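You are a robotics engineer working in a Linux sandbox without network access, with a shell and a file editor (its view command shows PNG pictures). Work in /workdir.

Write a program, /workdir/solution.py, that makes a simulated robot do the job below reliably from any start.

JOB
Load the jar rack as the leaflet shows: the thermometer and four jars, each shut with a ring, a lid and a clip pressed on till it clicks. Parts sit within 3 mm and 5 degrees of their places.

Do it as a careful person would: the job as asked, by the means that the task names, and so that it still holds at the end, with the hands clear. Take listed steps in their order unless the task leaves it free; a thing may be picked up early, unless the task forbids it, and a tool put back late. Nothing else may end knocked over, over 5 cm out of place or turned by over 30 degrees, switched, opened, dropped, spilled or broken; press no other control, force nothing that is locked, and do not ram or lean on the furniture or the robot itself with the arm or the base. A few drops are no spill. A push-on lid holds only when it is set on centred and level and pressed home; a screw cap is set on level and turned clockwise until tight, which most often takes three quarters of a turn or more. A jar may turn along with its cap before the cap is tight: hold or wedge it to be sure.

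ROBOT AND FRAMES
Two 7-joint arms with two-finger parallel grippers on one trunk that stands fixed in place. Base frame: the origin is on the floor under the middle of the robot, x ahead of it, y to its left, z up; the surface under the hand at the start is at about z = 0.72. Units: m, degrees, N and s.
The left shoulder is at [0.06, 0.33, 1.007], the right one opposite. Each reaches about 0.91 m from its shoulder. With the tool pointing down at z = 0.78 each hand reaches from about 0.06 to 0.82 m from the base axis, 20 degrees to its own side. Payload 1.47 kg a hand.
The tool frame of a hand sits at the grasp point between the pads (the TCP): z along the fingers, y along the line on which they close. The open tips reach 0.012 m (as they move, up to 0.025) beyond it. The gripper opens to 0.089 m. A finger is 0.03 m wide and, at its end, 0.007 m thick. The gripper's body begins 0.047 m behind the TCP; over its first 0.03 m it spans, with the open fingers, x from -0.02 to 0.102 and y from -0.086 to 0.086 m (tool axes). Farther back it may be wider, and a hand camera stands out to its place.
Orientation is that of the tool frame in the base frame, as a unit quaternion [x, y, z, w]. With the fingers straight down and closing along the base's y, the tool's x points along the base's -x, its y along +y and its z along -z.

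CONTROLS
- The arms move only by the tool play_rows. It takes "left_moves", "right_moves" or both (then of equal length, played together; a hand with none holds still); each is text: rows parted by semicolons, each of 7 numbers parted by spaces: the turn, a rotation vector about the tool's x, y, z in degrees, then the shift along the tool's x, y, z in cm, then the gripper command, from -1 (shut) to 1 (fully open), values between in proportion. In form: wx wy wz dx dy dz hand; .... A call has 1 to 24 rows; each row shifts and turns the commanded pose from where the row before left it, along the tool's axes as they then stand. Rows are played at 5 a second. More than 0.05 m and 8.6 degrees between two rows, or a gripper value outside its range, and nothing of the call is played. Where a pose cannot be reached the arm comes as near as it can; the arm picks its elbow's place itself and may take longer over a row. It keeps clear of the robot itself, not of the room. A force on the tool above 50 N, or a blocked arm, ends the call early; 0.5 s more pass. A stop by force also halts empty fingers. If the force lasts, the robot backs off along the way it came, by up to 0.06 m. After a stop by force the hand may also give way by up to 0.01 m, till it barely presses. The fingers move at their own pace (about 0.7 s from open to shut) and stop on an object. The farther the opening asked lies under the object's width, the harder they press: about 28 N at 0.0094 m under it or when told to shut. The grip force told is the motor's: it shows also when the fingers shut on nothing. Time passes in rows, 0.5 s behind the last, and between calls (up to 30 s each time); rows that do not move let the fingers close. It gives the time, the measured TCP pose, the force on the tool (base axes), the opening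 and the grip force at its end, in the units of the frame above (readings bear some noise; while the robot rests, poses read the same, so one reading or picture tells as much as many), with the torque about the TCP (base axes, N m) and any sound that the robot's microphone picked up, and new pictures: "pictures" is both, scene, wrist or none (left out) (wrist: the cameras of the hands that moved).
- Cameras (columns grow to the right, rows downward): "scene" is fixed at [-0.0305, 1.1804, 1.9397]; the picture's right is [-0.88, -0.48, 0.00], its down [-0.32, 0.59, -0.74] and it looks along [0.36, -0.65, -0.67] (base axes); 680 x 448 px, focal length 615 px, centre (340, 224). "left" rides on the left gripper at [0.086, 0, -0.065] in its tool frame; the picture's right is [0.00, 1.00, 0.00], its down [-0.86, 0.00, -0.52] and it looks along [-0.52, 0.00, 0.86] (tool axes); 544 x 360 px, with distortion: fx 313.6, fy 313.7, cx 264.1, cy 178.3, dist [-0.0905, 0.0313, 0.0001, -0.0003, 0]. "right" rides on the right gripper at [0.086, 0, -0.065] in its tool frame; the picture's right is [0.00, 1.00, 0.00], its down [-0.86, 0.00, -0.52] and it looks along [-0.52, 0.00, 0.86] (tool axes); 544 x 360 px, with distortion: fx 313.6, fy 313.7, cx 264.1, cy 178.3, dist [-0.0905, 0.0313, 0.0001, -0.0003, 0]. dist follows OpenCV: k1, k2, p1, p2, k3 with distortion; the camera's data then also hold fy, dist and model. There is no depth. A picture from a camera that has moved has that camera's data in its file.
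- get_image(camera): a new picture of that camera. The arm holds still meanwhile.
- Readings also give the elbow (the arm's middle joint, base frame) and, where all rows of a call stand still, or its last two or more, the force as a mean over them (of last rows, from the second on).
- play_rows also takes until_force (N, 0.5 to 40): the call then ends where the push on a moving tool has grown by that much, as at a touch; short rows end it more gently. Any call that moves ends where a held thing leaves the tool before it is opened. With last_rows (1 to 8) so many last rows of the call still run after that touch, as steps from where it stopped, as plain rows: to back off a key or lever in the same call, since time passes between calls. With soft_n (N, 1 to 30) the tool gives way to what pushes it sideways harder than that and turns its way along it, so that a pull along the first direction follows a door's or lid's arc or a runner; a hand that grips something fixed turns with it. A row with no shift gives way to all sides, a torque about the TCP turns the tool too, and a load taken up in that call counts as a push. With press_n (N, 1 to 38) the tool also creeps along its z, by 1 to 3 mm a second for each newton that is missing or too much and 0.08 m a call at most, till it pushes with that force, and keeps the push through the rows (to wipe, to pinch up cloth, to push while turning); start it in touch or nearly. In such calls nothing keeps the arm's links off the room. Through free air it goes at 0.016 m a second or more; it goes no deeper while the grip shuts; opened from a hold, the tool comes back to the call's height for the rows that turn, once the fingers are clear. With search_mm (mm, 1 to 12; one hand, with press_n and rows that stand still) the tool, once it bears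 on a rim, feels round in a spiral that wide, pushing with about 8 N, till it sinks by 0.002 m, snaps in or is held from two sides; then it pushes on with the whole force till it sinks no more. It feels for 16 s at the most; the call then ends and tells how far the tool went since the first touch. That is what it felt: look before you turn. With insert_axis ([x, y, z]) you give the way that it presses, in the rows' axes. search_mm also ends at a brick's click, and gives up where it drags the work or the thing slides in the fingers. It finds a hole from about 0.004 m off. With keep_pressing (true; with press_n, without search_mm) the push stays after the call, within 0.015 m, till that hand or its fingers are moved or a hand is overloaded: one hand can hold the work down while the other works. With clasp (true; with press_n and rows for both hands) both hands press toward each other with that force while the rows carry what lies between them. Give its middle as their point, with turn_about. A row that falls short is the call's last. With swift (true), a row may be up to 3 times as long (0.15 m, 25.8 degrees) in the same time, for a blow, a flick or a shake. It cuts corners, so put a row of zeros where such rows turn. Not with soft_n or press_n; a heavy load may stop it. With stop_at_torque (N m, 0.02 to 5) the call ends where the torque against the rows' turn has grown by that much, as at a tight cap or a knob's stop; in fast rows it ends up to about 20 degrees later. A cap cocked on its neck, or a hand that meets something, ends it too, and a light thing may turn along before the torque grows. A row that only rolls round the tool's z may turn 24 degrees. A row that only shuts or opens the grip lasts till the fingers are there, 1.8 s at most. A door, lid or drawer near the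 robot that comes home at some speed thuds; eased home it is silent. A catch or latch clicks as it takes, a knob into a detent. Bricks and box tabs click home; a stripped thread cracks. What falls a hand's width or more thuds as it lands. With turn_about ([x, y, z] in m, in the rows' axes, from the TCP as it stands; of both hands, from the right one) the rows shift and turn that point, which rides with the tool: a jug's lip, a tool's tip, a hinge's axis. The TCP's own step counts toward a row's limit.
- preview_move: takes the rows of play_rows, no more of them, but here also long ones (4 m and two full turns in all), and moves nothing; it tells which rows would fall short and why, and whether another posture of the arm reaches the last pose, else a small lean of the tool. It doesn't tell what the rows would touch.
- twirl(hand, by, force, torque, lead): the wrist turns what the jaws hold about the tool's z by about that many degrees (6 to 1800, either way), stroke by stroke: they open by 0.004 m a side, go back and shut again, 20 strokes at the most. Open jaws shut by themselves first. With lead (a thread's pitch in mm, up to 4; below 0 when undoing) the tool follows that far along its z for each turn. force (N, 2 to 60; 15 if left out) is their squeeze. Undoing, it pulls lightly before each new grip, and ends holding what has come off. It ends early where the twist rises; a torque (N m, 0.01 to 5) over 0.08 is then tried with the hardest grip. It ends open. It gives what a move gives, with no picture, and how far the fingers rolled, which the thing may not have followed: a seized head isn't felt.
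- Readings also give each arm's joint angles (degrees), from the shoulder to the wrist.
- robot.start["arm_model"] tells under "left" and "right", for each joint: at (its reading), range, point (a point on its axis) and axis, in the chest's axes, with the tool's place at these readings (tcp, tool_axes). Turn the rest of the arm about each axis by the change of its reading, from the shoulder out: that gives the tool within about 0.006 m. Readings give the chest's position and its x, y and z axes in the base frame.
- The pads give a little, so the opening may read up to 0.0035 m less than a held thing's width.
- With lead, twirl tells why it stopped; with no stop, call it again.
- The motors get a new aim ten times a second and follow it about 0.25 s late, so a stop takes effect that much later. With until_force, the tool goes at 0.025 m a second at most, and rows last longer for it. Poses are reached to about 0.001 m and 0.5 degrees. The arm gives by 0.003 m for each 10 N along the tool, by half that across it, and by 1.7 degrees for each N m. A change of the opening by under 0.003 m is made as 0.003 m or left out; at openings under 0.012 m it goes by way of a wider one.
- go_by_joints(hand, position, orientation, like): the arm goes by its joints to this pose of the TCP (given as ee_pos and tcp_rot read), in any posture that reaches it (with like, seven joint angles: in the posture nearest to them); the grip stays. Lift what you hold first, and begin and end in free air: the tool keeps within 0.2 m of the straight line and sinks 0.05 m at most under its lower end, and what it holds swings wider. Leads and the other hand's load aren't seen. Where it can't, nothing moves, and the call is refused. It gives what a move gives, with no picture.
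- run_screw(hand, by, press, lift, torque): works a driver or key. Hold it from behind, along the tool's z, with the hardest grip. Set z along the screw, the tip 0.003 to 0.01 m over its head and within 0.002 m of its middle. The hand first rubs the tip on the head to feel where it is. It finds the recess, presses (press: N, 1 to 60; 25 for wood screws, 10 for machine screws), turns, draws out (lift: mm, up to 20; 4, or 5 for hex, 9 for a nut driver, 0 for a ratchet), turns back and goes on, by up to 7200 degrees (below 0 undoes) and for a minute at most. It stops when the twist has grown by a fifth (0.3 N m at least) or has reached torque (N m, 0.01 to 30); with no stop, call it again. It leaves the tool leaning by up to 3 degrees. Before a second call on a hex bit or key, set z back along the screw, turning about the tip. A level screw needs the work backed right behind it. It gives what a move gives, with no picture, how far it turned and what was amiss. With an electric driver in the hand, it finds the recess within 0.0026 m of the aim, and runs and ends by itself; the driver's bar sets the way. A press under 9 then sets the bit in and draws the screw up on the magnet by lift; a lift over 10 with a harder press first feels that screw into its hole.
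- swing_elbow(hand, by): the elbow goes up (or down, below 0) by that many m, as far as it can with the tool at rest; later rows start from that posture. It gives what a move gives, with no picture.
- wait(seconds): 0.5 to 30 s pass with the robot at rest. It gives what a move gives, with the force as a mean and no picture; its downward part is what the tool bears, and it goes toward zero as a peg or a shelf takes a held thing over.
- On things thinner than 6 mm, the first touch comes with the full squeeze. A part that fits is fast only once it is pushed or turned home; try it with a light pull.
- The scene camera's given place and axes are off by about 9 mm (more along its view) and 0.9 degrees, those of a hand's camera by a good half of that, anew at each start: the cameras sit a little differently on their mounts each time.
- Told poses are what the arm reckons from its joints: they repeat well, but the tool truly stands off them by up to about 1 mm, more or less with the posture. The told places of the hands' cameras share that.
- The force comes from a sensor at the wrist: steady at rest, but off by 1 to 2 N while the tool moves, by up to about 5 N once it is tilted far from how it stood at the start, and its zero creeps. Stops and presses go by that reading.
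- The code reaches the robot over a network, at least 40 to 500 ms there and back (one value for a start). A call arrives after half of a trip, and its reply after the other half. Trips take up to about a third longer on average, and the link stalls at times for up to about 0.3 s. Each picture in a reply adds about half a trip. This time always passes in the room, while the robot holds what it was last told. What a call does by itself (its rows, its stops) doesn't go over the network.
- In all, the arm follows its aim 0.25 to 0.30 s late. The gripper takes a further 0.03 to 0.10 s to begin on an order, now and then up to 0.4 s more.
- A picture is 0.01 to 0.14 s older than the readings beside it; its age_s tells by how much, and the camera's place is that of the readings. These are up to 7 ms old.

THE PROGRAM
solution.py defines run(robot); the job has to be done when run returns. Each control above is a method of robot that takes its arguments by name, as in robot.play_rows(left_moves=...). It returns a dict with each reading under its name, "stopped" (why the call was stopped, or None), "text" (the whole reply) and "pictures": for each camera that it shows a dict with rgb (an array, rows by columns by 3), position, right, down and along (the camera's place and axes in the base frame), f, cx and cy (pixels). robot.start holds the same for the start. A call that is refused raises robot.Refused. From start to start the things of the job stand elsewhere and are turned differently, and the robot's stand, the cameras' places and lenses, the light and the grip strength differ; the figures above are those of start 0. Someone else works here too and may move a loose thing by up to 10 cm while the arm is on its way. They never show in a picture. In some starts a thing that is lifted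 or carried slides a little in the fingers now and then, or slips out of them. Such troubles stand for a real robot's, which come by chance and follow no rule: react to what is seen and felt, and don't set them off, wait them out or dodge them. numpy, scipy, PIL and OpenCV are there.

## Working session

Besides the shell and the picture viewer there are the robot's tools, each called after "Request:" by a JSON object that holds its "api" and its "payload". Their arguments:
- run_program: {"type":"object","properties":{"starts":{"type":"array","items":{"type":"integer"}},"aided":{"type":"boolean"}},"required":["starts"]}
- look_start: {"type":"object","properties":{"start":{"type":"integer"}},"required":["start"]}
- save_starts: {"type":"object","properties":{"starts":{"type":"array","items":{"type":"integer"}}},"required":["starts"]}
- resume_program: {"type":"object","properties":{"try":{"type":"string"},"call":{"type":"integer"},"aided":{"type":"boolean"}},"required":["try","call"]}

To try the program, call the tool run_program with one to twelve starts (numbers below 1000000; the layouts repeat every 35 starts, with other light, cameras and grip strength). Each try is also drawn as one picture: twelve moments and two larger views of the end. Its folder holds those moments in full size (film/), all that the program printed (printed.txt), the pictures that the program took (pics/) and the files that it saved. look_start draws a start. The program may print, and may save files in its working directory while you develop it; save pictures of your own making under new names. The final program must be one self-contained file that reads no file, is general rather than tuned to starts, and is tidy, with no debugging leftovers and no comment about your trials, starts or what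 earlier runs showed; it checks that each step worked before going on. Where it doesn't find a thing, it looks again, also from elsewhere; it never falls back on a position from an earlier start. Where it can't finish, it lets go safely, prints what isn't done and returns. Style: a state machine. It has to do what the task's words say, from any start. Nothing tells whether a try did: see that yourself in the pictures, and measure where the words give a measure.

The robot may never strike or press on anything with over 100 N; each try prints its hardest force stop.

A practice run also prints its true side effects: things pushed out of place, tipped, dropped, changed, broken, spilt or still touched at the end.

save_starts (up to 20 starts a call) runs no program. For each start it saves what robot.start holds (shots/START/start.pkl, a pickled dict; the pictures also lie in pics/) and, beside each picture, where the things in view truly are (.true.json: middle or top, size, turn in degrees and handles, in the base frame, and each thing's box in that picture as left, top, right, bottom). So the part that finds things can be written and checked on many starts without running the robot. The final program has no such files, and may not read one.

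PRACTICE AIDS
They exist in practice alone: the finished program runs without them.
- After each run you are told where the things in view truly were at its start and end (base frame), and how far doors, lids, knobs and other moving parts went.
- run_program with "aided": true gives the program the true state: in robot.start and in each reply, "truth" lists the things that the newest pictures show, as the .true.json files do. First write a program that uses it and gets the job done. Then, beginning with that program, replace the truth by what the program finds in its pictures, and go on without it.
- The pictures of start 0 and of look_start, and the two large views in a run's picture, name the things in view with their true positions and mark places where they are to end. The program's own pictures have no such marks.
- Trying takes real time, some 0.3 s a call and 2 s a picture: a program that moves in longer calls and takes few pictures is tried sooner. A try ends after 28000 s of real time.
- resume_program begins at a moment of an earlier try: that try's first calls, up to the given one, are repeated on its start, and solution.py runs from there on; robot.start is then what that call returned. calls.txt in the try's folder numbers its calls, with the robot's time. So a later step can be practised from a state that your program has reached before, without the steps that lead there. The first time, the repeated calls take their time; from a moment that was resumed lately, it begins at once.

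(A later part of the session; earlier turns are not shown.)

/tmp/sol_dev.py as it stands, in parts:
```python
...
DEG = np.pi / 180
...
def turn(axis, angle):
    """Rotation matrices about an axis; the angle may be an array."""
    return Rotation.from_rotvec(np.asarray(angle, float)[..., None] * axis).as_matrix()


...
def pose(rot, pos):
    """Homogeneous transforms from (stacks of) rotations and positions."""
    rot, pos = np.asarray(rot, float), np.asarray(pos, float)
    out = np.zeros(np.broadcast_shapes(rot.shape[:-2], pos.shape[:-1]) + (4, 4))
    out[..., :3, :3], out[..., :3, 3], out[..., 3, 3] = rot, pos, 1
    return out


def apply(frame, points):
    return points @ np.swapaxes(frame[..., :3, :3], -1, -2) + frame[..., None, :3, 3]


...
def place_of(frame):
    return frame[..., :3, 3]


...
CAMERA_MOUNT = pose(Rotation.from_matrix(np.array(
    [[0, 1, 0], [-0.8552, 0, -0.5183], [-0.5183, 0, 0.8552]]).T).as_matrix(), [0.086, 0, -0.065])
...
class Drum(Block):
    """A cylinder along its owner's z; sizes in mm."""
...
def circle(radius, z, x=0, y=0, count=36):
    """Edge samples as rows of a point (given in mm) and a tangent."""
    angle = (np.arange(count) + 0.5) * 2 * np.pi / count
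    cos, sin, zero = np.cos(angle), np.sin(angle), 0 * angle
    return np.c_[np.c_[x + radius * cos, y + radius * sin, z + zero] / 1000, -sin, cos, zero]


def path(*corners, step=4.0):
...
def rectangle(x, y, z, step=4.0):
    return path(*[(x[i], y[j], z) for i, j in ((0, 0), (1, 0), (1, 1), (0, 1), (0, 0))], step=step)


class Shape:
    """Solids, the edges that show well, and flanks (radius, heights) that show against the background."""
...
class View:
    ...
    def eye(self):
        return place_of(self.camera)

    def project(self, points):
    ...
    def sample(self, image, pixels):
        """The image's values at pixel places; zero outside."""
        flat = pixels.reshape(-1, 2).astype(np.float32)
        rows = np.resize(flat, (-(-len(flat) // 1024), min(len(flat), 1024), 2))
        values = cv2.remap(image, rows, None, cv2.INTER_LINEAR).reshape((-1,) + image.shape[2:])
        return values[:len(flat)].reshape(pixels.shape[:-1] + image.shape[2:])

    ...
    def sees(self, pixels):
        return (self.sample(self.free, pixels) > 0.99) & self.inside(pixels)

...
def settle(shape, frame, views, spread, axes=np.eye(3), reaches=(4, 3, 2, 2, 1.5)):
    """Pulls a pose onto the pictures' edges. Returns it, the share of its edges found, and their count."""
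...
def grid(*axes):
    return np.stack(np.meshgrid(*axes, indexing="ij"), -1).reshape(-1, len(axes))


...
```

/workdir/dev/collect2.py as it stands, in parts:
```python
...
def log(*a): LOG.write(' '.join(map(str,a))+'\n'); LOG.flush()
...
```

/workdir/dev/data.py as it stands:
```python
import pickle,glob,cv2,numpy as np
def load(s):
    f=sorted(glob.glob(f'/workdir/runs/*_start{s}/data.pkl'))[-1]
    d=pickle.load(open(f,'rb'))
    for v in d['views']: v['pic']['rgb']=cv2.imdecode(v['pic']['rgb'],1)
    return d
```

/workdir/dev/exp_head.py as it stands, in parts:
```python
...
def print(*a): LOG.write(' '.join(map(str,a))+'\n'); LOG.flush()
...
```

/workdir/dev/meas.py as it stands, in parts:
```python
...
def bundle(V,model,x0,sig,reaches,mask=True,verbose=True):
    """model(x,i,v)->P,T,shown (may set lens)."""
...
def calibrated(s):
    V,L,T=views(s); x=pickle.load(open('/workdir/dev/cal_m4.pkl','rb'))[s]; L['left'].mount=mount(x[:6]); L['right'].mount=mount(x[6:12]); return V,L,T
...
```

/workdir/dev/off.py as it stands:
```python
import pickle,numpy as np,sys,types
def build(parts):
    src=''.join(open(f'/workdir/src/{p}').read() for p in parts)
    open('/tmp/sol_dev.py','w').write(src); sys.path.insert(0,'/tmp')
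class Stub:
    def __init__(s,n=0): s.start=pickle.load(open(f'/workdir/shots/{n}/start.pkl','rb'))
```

View /workdir/out/a.png

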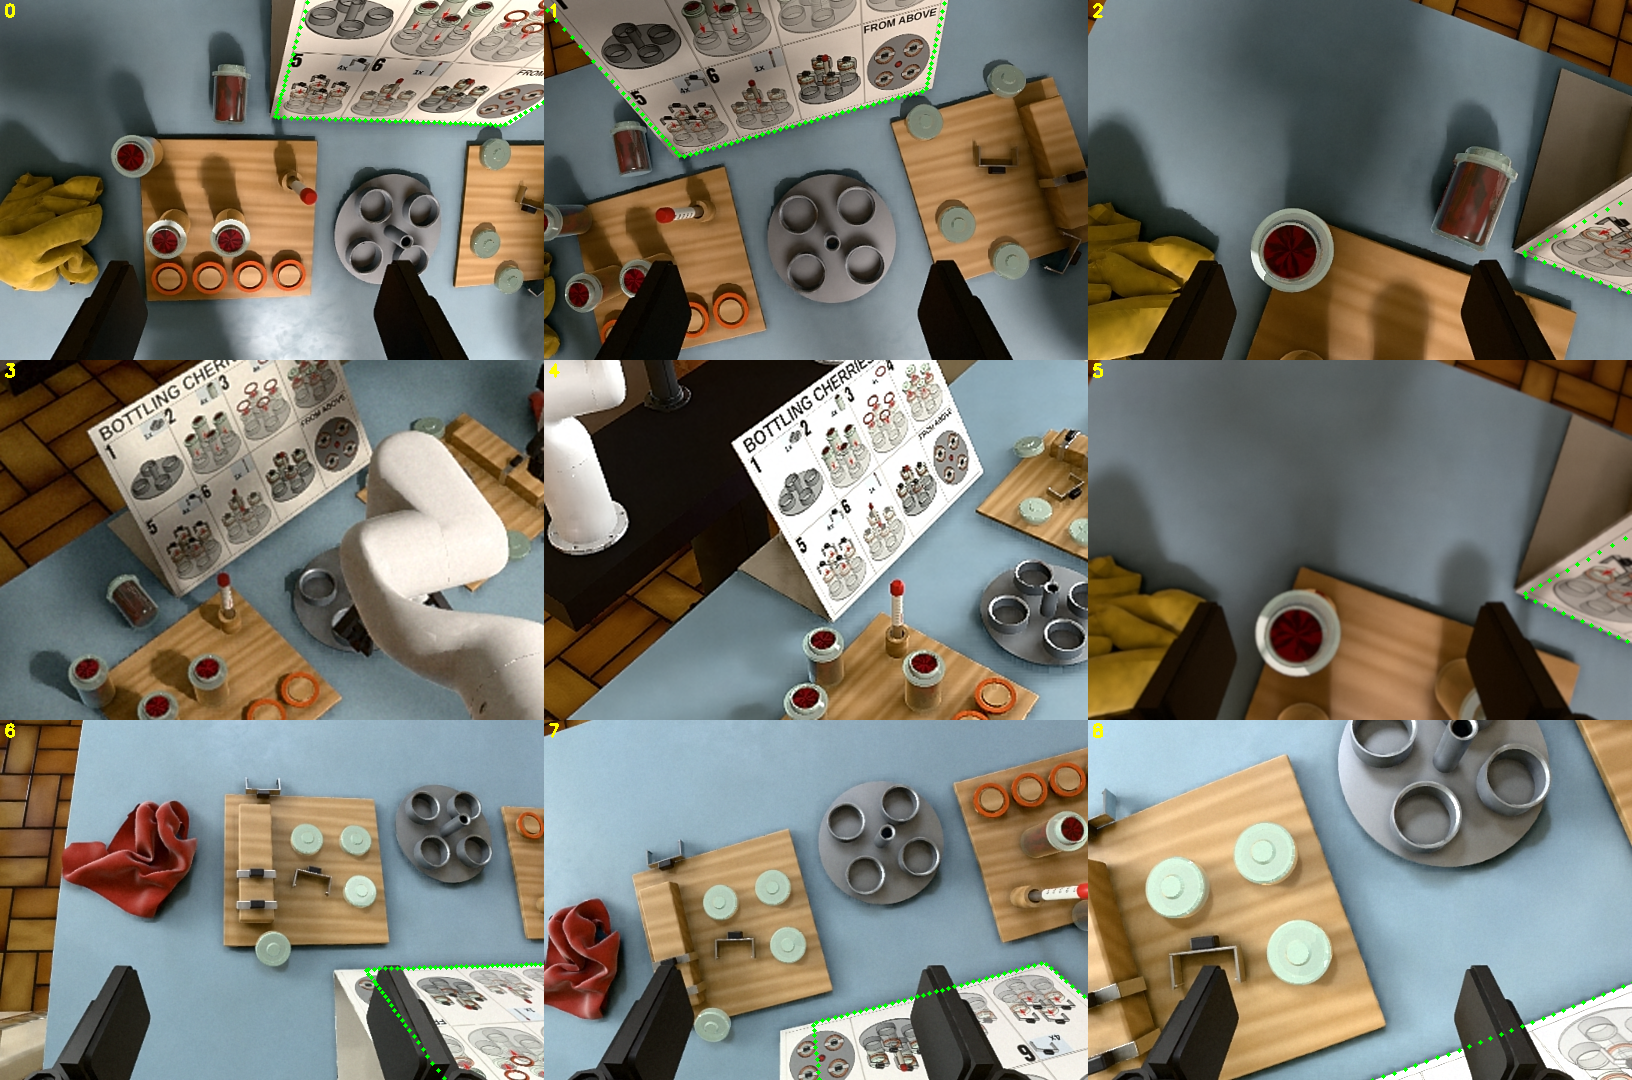

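```bash
cd /workdir/dev && cat > m9.py <<'E'
from meas import *
from collections import defaultdict
C=defaultdict(list); A=[];B=[];Lf=[]
for s in (35,36,42,47,55,60,59,65,43,46,52,53,57,66,39):
    V,L,T=calibrated(s); rings=np.array([t['centre'] for t in T if 'rubber' in t['name']]); r=rings.mean(0); sg=1 if r[1]>0 else -1; yaw=0 if sg>0 else 180
    jb=r[:2]*1000+[85*sg,0]; lb=jb+[0,-540*sg] if sg>0 else np.array([678,210])
    def fr(x): return pose(turn(Z,x[2]*DEG),[x[0]/1000,x[1]/1000,.72])
    def out(E,x): F=fr(x); return apply(F,E[:,:3]),E[:,3:]@F[:3,:3].T,np.ones(len(E),bool)
    if s in(35,36,42,47,55,43,46):
        m=lambda x,i,v: out(np.concatenate([rectangle((-x[3],x[3]),(-x[4],x[4]),8.5,12),rectangle((x[5]-x[6],x[5]+x[6]),(x[7]-x[8],x[7]+x[8]),x[9],6)]),x)
        x=bundle(V,m,np.r_[lb,yaw,130,135,0,93,-85,25,41],[3,3,1,2,2,3,3,3,2,2],[6,5,4,3,2,2],verbose=False); A.append(x)
        m=lambda x,i,v: out(np.concatenate([rectangle((-x[3],x[3]),(-x[4],x[4]),8.5,12)]+[circle(17.3,22.5,x[5],x[6]+63*k,12) for k in(-1.5,-.5,.5,1.5)]+[circle(x[7],x[8],x[9],x[10],20)]),x)
        x=bundle(V,m,np.r_[jb,yaw,130,135,-85,0,9,43,70,-90],[3,3,1,2,2,3,3,2,4,1,1],[6,5,4,3,2,2],verbose=False); B.append(x)
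        m=lambda x,i,v: out(path((x[6],x[3],0),(0,x[3],1),(x[4],x[3],x[5]),(x[4],-x[3],x[5]),(0,-x[3],1),(x[6],-x[3],0),step=8),x) if 0 else out(np.concatenate([path((x[4],x[3],x[5]),(0,x[3],2),(0,-x[3],2),(x[4],-x[3],x[5]),(x[4],x[3],x[5]),step=8)]),x)
        x=bundle(V,m,np.r_[jb+[160*sg,-270*sg],yaw,212,124,255,150],[6,10,3,1,10,10,3],[12,10,8,6,4,3,2],verbose=False); Lf.append(x); print(s,x[:6],jb)
    for side in('left','right'):
        H=[v for v in V if v.side==side]
        def col(v,P):
            u=v.project(np.array(P,float).reshape(-1,3)); ok=v.sees(u); c=np.log(v.sample(v.smooth,u)[ok]+4); return np.c_[c[:,0]-c[:,1],c[:,2]-c[:,1],c[:,1]-np.log(np.median(v.smooth[...,1])+4)]
        G=np.c_[grid(np.arange(.36,.46,.02) if sg>0 else np.arange(.87,.95,.02),np.arange(-.4,.4,.03)),np.zeros(0+len(grid(np.arange(.36,.46,.02) if sg>0 else np.arange(.87,.95,.02),np.arange(-.4,.4,.03))))+.72]
        tb=np.concatenate([col(v,G) for v in H if v.tag=='high']); t0=np.median(tb,0)*[1,1,0]; C['table abs'].append(t0[None]); C['table'].append(tb-t0)
        for v in H:
            for t in T:
                c=np.array(t['centre']); n=t['name']; ring=lambda r,z:c+circle(r,z,count=8)[:,:3]
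                if 'rubber' in n: C['ring'].append(col(v,ring(24,1.5))-t0); C['wood'].append(col(v,ring(8,3))-t0)
                elif 'lid' in n and t['tilt']<2: C['lid'].append(col(v,ring(18,4))-t0)
                elif 'cherry' in n and t['tilt']<2: C['cherry'].append(col(v,ring(6,35))-t0); C['flange'].append(col(v,ring(24,30))-t0)
                elif 'cherry' in n: C['lying'].append(col(v,ring(10,0))-t0)
                elif 'therm' in n: C['cap'].append(col(v,ring(2,62))-t0)
                elif 'rack' in n: C['rack'].append(col(v,ring(92,-22))-t0)
                elif 'clip' in n and t['tilt']<2: C['block'].append(col(v,ring(2,21))-t0)
            C['leaflet'].append(col(v,apply(fr(np.r_[jb+[160*sg,-270*sg],yaw]),np.array([[h*.49,y,h] for h in(.03,.08,.15) for y in np.arange(-.18,.19,.03)])))-t0)
for n,M in(('lidboard',A),('jarboard',B),('leaf',Lf)): print(n,np.median(M,0)[3:],np.std(M,0)[3:])
for k,c in C.items():
    c=np.concatenate(c); print(k.ljust(10),len(c),*[np.percentile(c[:,i],[3,25,50,75,97]) for i in range(3)])
E
python m9.py
```

```text
Traceback (most recent call last):
  File "/workdir/dev/m9.py", line 11, in <module>
    x=bundle(V,m,np.r_[lb,yaw,130,135,0,93,-85,25,41],[3,3,1,2,2,3,3,3,2,2],[6,5,4,3,2,2],verbose=False); A.append(x)
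  File "/workdir/dev/meas.py", line 25, in bundle
    y=x.copy(); y[k]+=sig[k]*1e-2; cols.append(((v.project(model(y,i,v)[0][sh])-u)*n).sum(1)/1e-2)
                                                           ~~~~~~~~~~~~~~~^^^^
IndexError: boolean index did not match indexed array along axis 0; size of axis is 168 but size of corresponding boolean axis is 166
```

```bash
cd /workdir/dev && sed -i '2a def path(*c,step=4,n=20):\n    c=np.array(c,float); t=(np.arange(n)[:,None]+.5)/n\n    return np.concatenate([np.c_[(a+t*(b-a))/1000,np.tile(unit(b-a),(n,1))] for a,b in zip(c,c[1:])])\ndef rectangle(x,y,z,step=4): return path(*[(x[i], y[j], z) for i, j in ((0, 0), (1, 0), (1, 1), (0, 1), (0, 0))])' m9.py && python m9.py
```

```text
35 [786.53   9.48  -0.   210.48 137.29 247.54] [622.  280.5]
36 [785.53  59.42  -0.05 210.23 138.83 246.56] [622.  330.5]
42 [502.63 -41.18 179.11 211.66 145.68 239.77] [ 678.  -330.5]
47 [794.52  14.79  -1.76 210.29 137.82 247.24] [622.  280.5]
55 [781.44  65.19  -3.72 209.54 135.54 248.63] [622.  330.5]
43 [786.45  59.68   0.02 210.45 136.88 247.79] [622.  330.5]
46 [839.06 106.9    1.67 211.42 124.04 254.98] [672.  380.5]
lidboard [129.56 134.8   -0.53  94.12 -85.04  25.71  39.22] [0.19 0.2  0.59 0.54 0.19 0.3  0.47]
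jarboard [129.57 134.77 -84.82   0.8   10.    43.25  70.23 -89.68] [0.19 0.23 0.15 0.2  0.07 0.73 0.16 0.26]
leaf [210.45 137.29 247.54 150.  ] [0.67 5.96 4.1  0.  ]
table abs  30 [-0.18 -0.15 -0.13 -0.12 -0.08] [0.03 0.05 0.08 0.1  0.13] [0. 0. 0. 0. 0.]
table      6128 [-0.05 -0.01  0.    0.01  0.04] [-0.07 -0.01  0.    0.01  0.02] [-0.38  0.11  0.22  0.34  0.52]
rack       1858 [0.09 0.12 0.13 0.15 0.2 ] [-0.16 -0.09 -0.06 -0.05 -0.02] [-0.63 -0.29 -0.12  0.08  0.41]
cherry     1858 [0.48 1.63 2.02 2.35 2.78] [-0.87 -0.39 -0.05  0.19  0.59] [-3.24 -2.7  -2.35 -1.96 -0.62]
flange     1915 [0.01 0.05 0.08 0.1  0.13] [-0.21 -0.18 -0.16 -0.13 -0.09] [-0.06  0.16  0.26  0.39  0.62]
ring       3647 [0.88 0.97 1.01 1.04 1.09] [-1.86 -1.45 -1.25 -1.09 -0.66] [-0.77 -0.57 -0.47 -0.37 -0.14]
wood       3614 [0.34 0.37 0.38 0.4  0.45] [-0.68 -0.51 -0.46 -0.43 -0.35] [-0.24 -0.01  0.1   0.2   0.43]
lid        5295 [0.01 0.03 0.04 0.05 0.07] [-0.18 -0.17 -0.16 -0.15 -0.12] [0.03 0.22 0.28 0.34 0.53]
cap        438 [1.16 1.62 1.77 1.86 2.02] [-1.2  -0.85 -0.55 -0.36 -0.08] [-1.84 -1.54 -1.43 -1.28 -0.77]
leaflet    3888 [0.09 0.15 0.16 0.18 0.32] [-0.26 -0.13 -0.11 -0.1  -0.06] [-0.61  0.01  0.26  0.47  0.67]
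lying      399 [0.19 0.3  0.42 0.57 0.82] [-0.5  -0.28 -0.21 -0.1  -0.02] [-1.05 -0.81 -0.66 -0.48 -0.09]
block      181 [0.13 0.2  0.24 0.34 0.52] [-0.64 -0.25 -0.1  -0.03  0.11] [-2.12 -1.67 -1.44 -1.13 -0.5 ]
```

```bash
cd /workdir
cd dev && cat > m10.py <<'E'
from meas import *
R=[]
for s in (35,36,42,47,55,59,43,46,52,53,57,66,39):
    V,L,T=calibrated(s); x=pickle.load(open('cal_m4.pkl','rb'))[s]
    sh=Shape([Drum(1,(-9,-8))],[circle(97,x[17],count=100),circle(7.6,x[15],count=30)]); F=pose(np.eye(3),[x[12]/1000,x[13]/1000,0])
    for side in('left','right'):
        r=[]
        for v in V:
            if v.tag=='rack' and v.side==side:
                G,sup,n=settle(sh,F,[v],np.array([.003,.003,1e-5,1e-5,1e-5,1e-5])); r.append(np.r_[-(place_of(G)-place_of(F))[:2],(place_of(v.told@CAMERA_MOUNT)-place_of(v.pictool@CAMERA_MOUNT))[:2],(place_of(v.told)-place_of(v.pictool))[:2]]*1000)
        r=np.array(r); R.append(r-r.mean(0)); 
        if s<43: print(s,side,r.mean(0))
R=np.concatenate(R); print(R.std(0)); print('regress',[np.polyfit(R[:,2+i],R[:,i],1)[0] for i in(0,1)])
E
python m10.py
```

```text
35 left [-0.4  -0.32 -0.83 -0.33 -0.93 -0.32]
35 right [ 0.39 -0.21  0.34 -0.51  0.16 -0.57]
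36 left [-0.11  0.01 -0.69  0.36 -0.6   0.48]
36 right [ 1.3  -1.08  0.72 -0.83  0.8  -0.82]
42 left [-0.07 -0.14 -0.17  0.66 -0.06  0.71]
42 right [ 0.05  0.07 -0.48 -0.25 -0.24 -0.23]
39 left [-0.02  0.13 -0.08  0.49 -0.13  0.25]
39 right [-0.07 -0.12 -0.14 -0.81 -0.09 -0.93]
[0.44 0.42 0.28 0.43 0.31 0.46]
regress [np.float64(0.120755242839026), np.float64(0.3367750833675417)]
```

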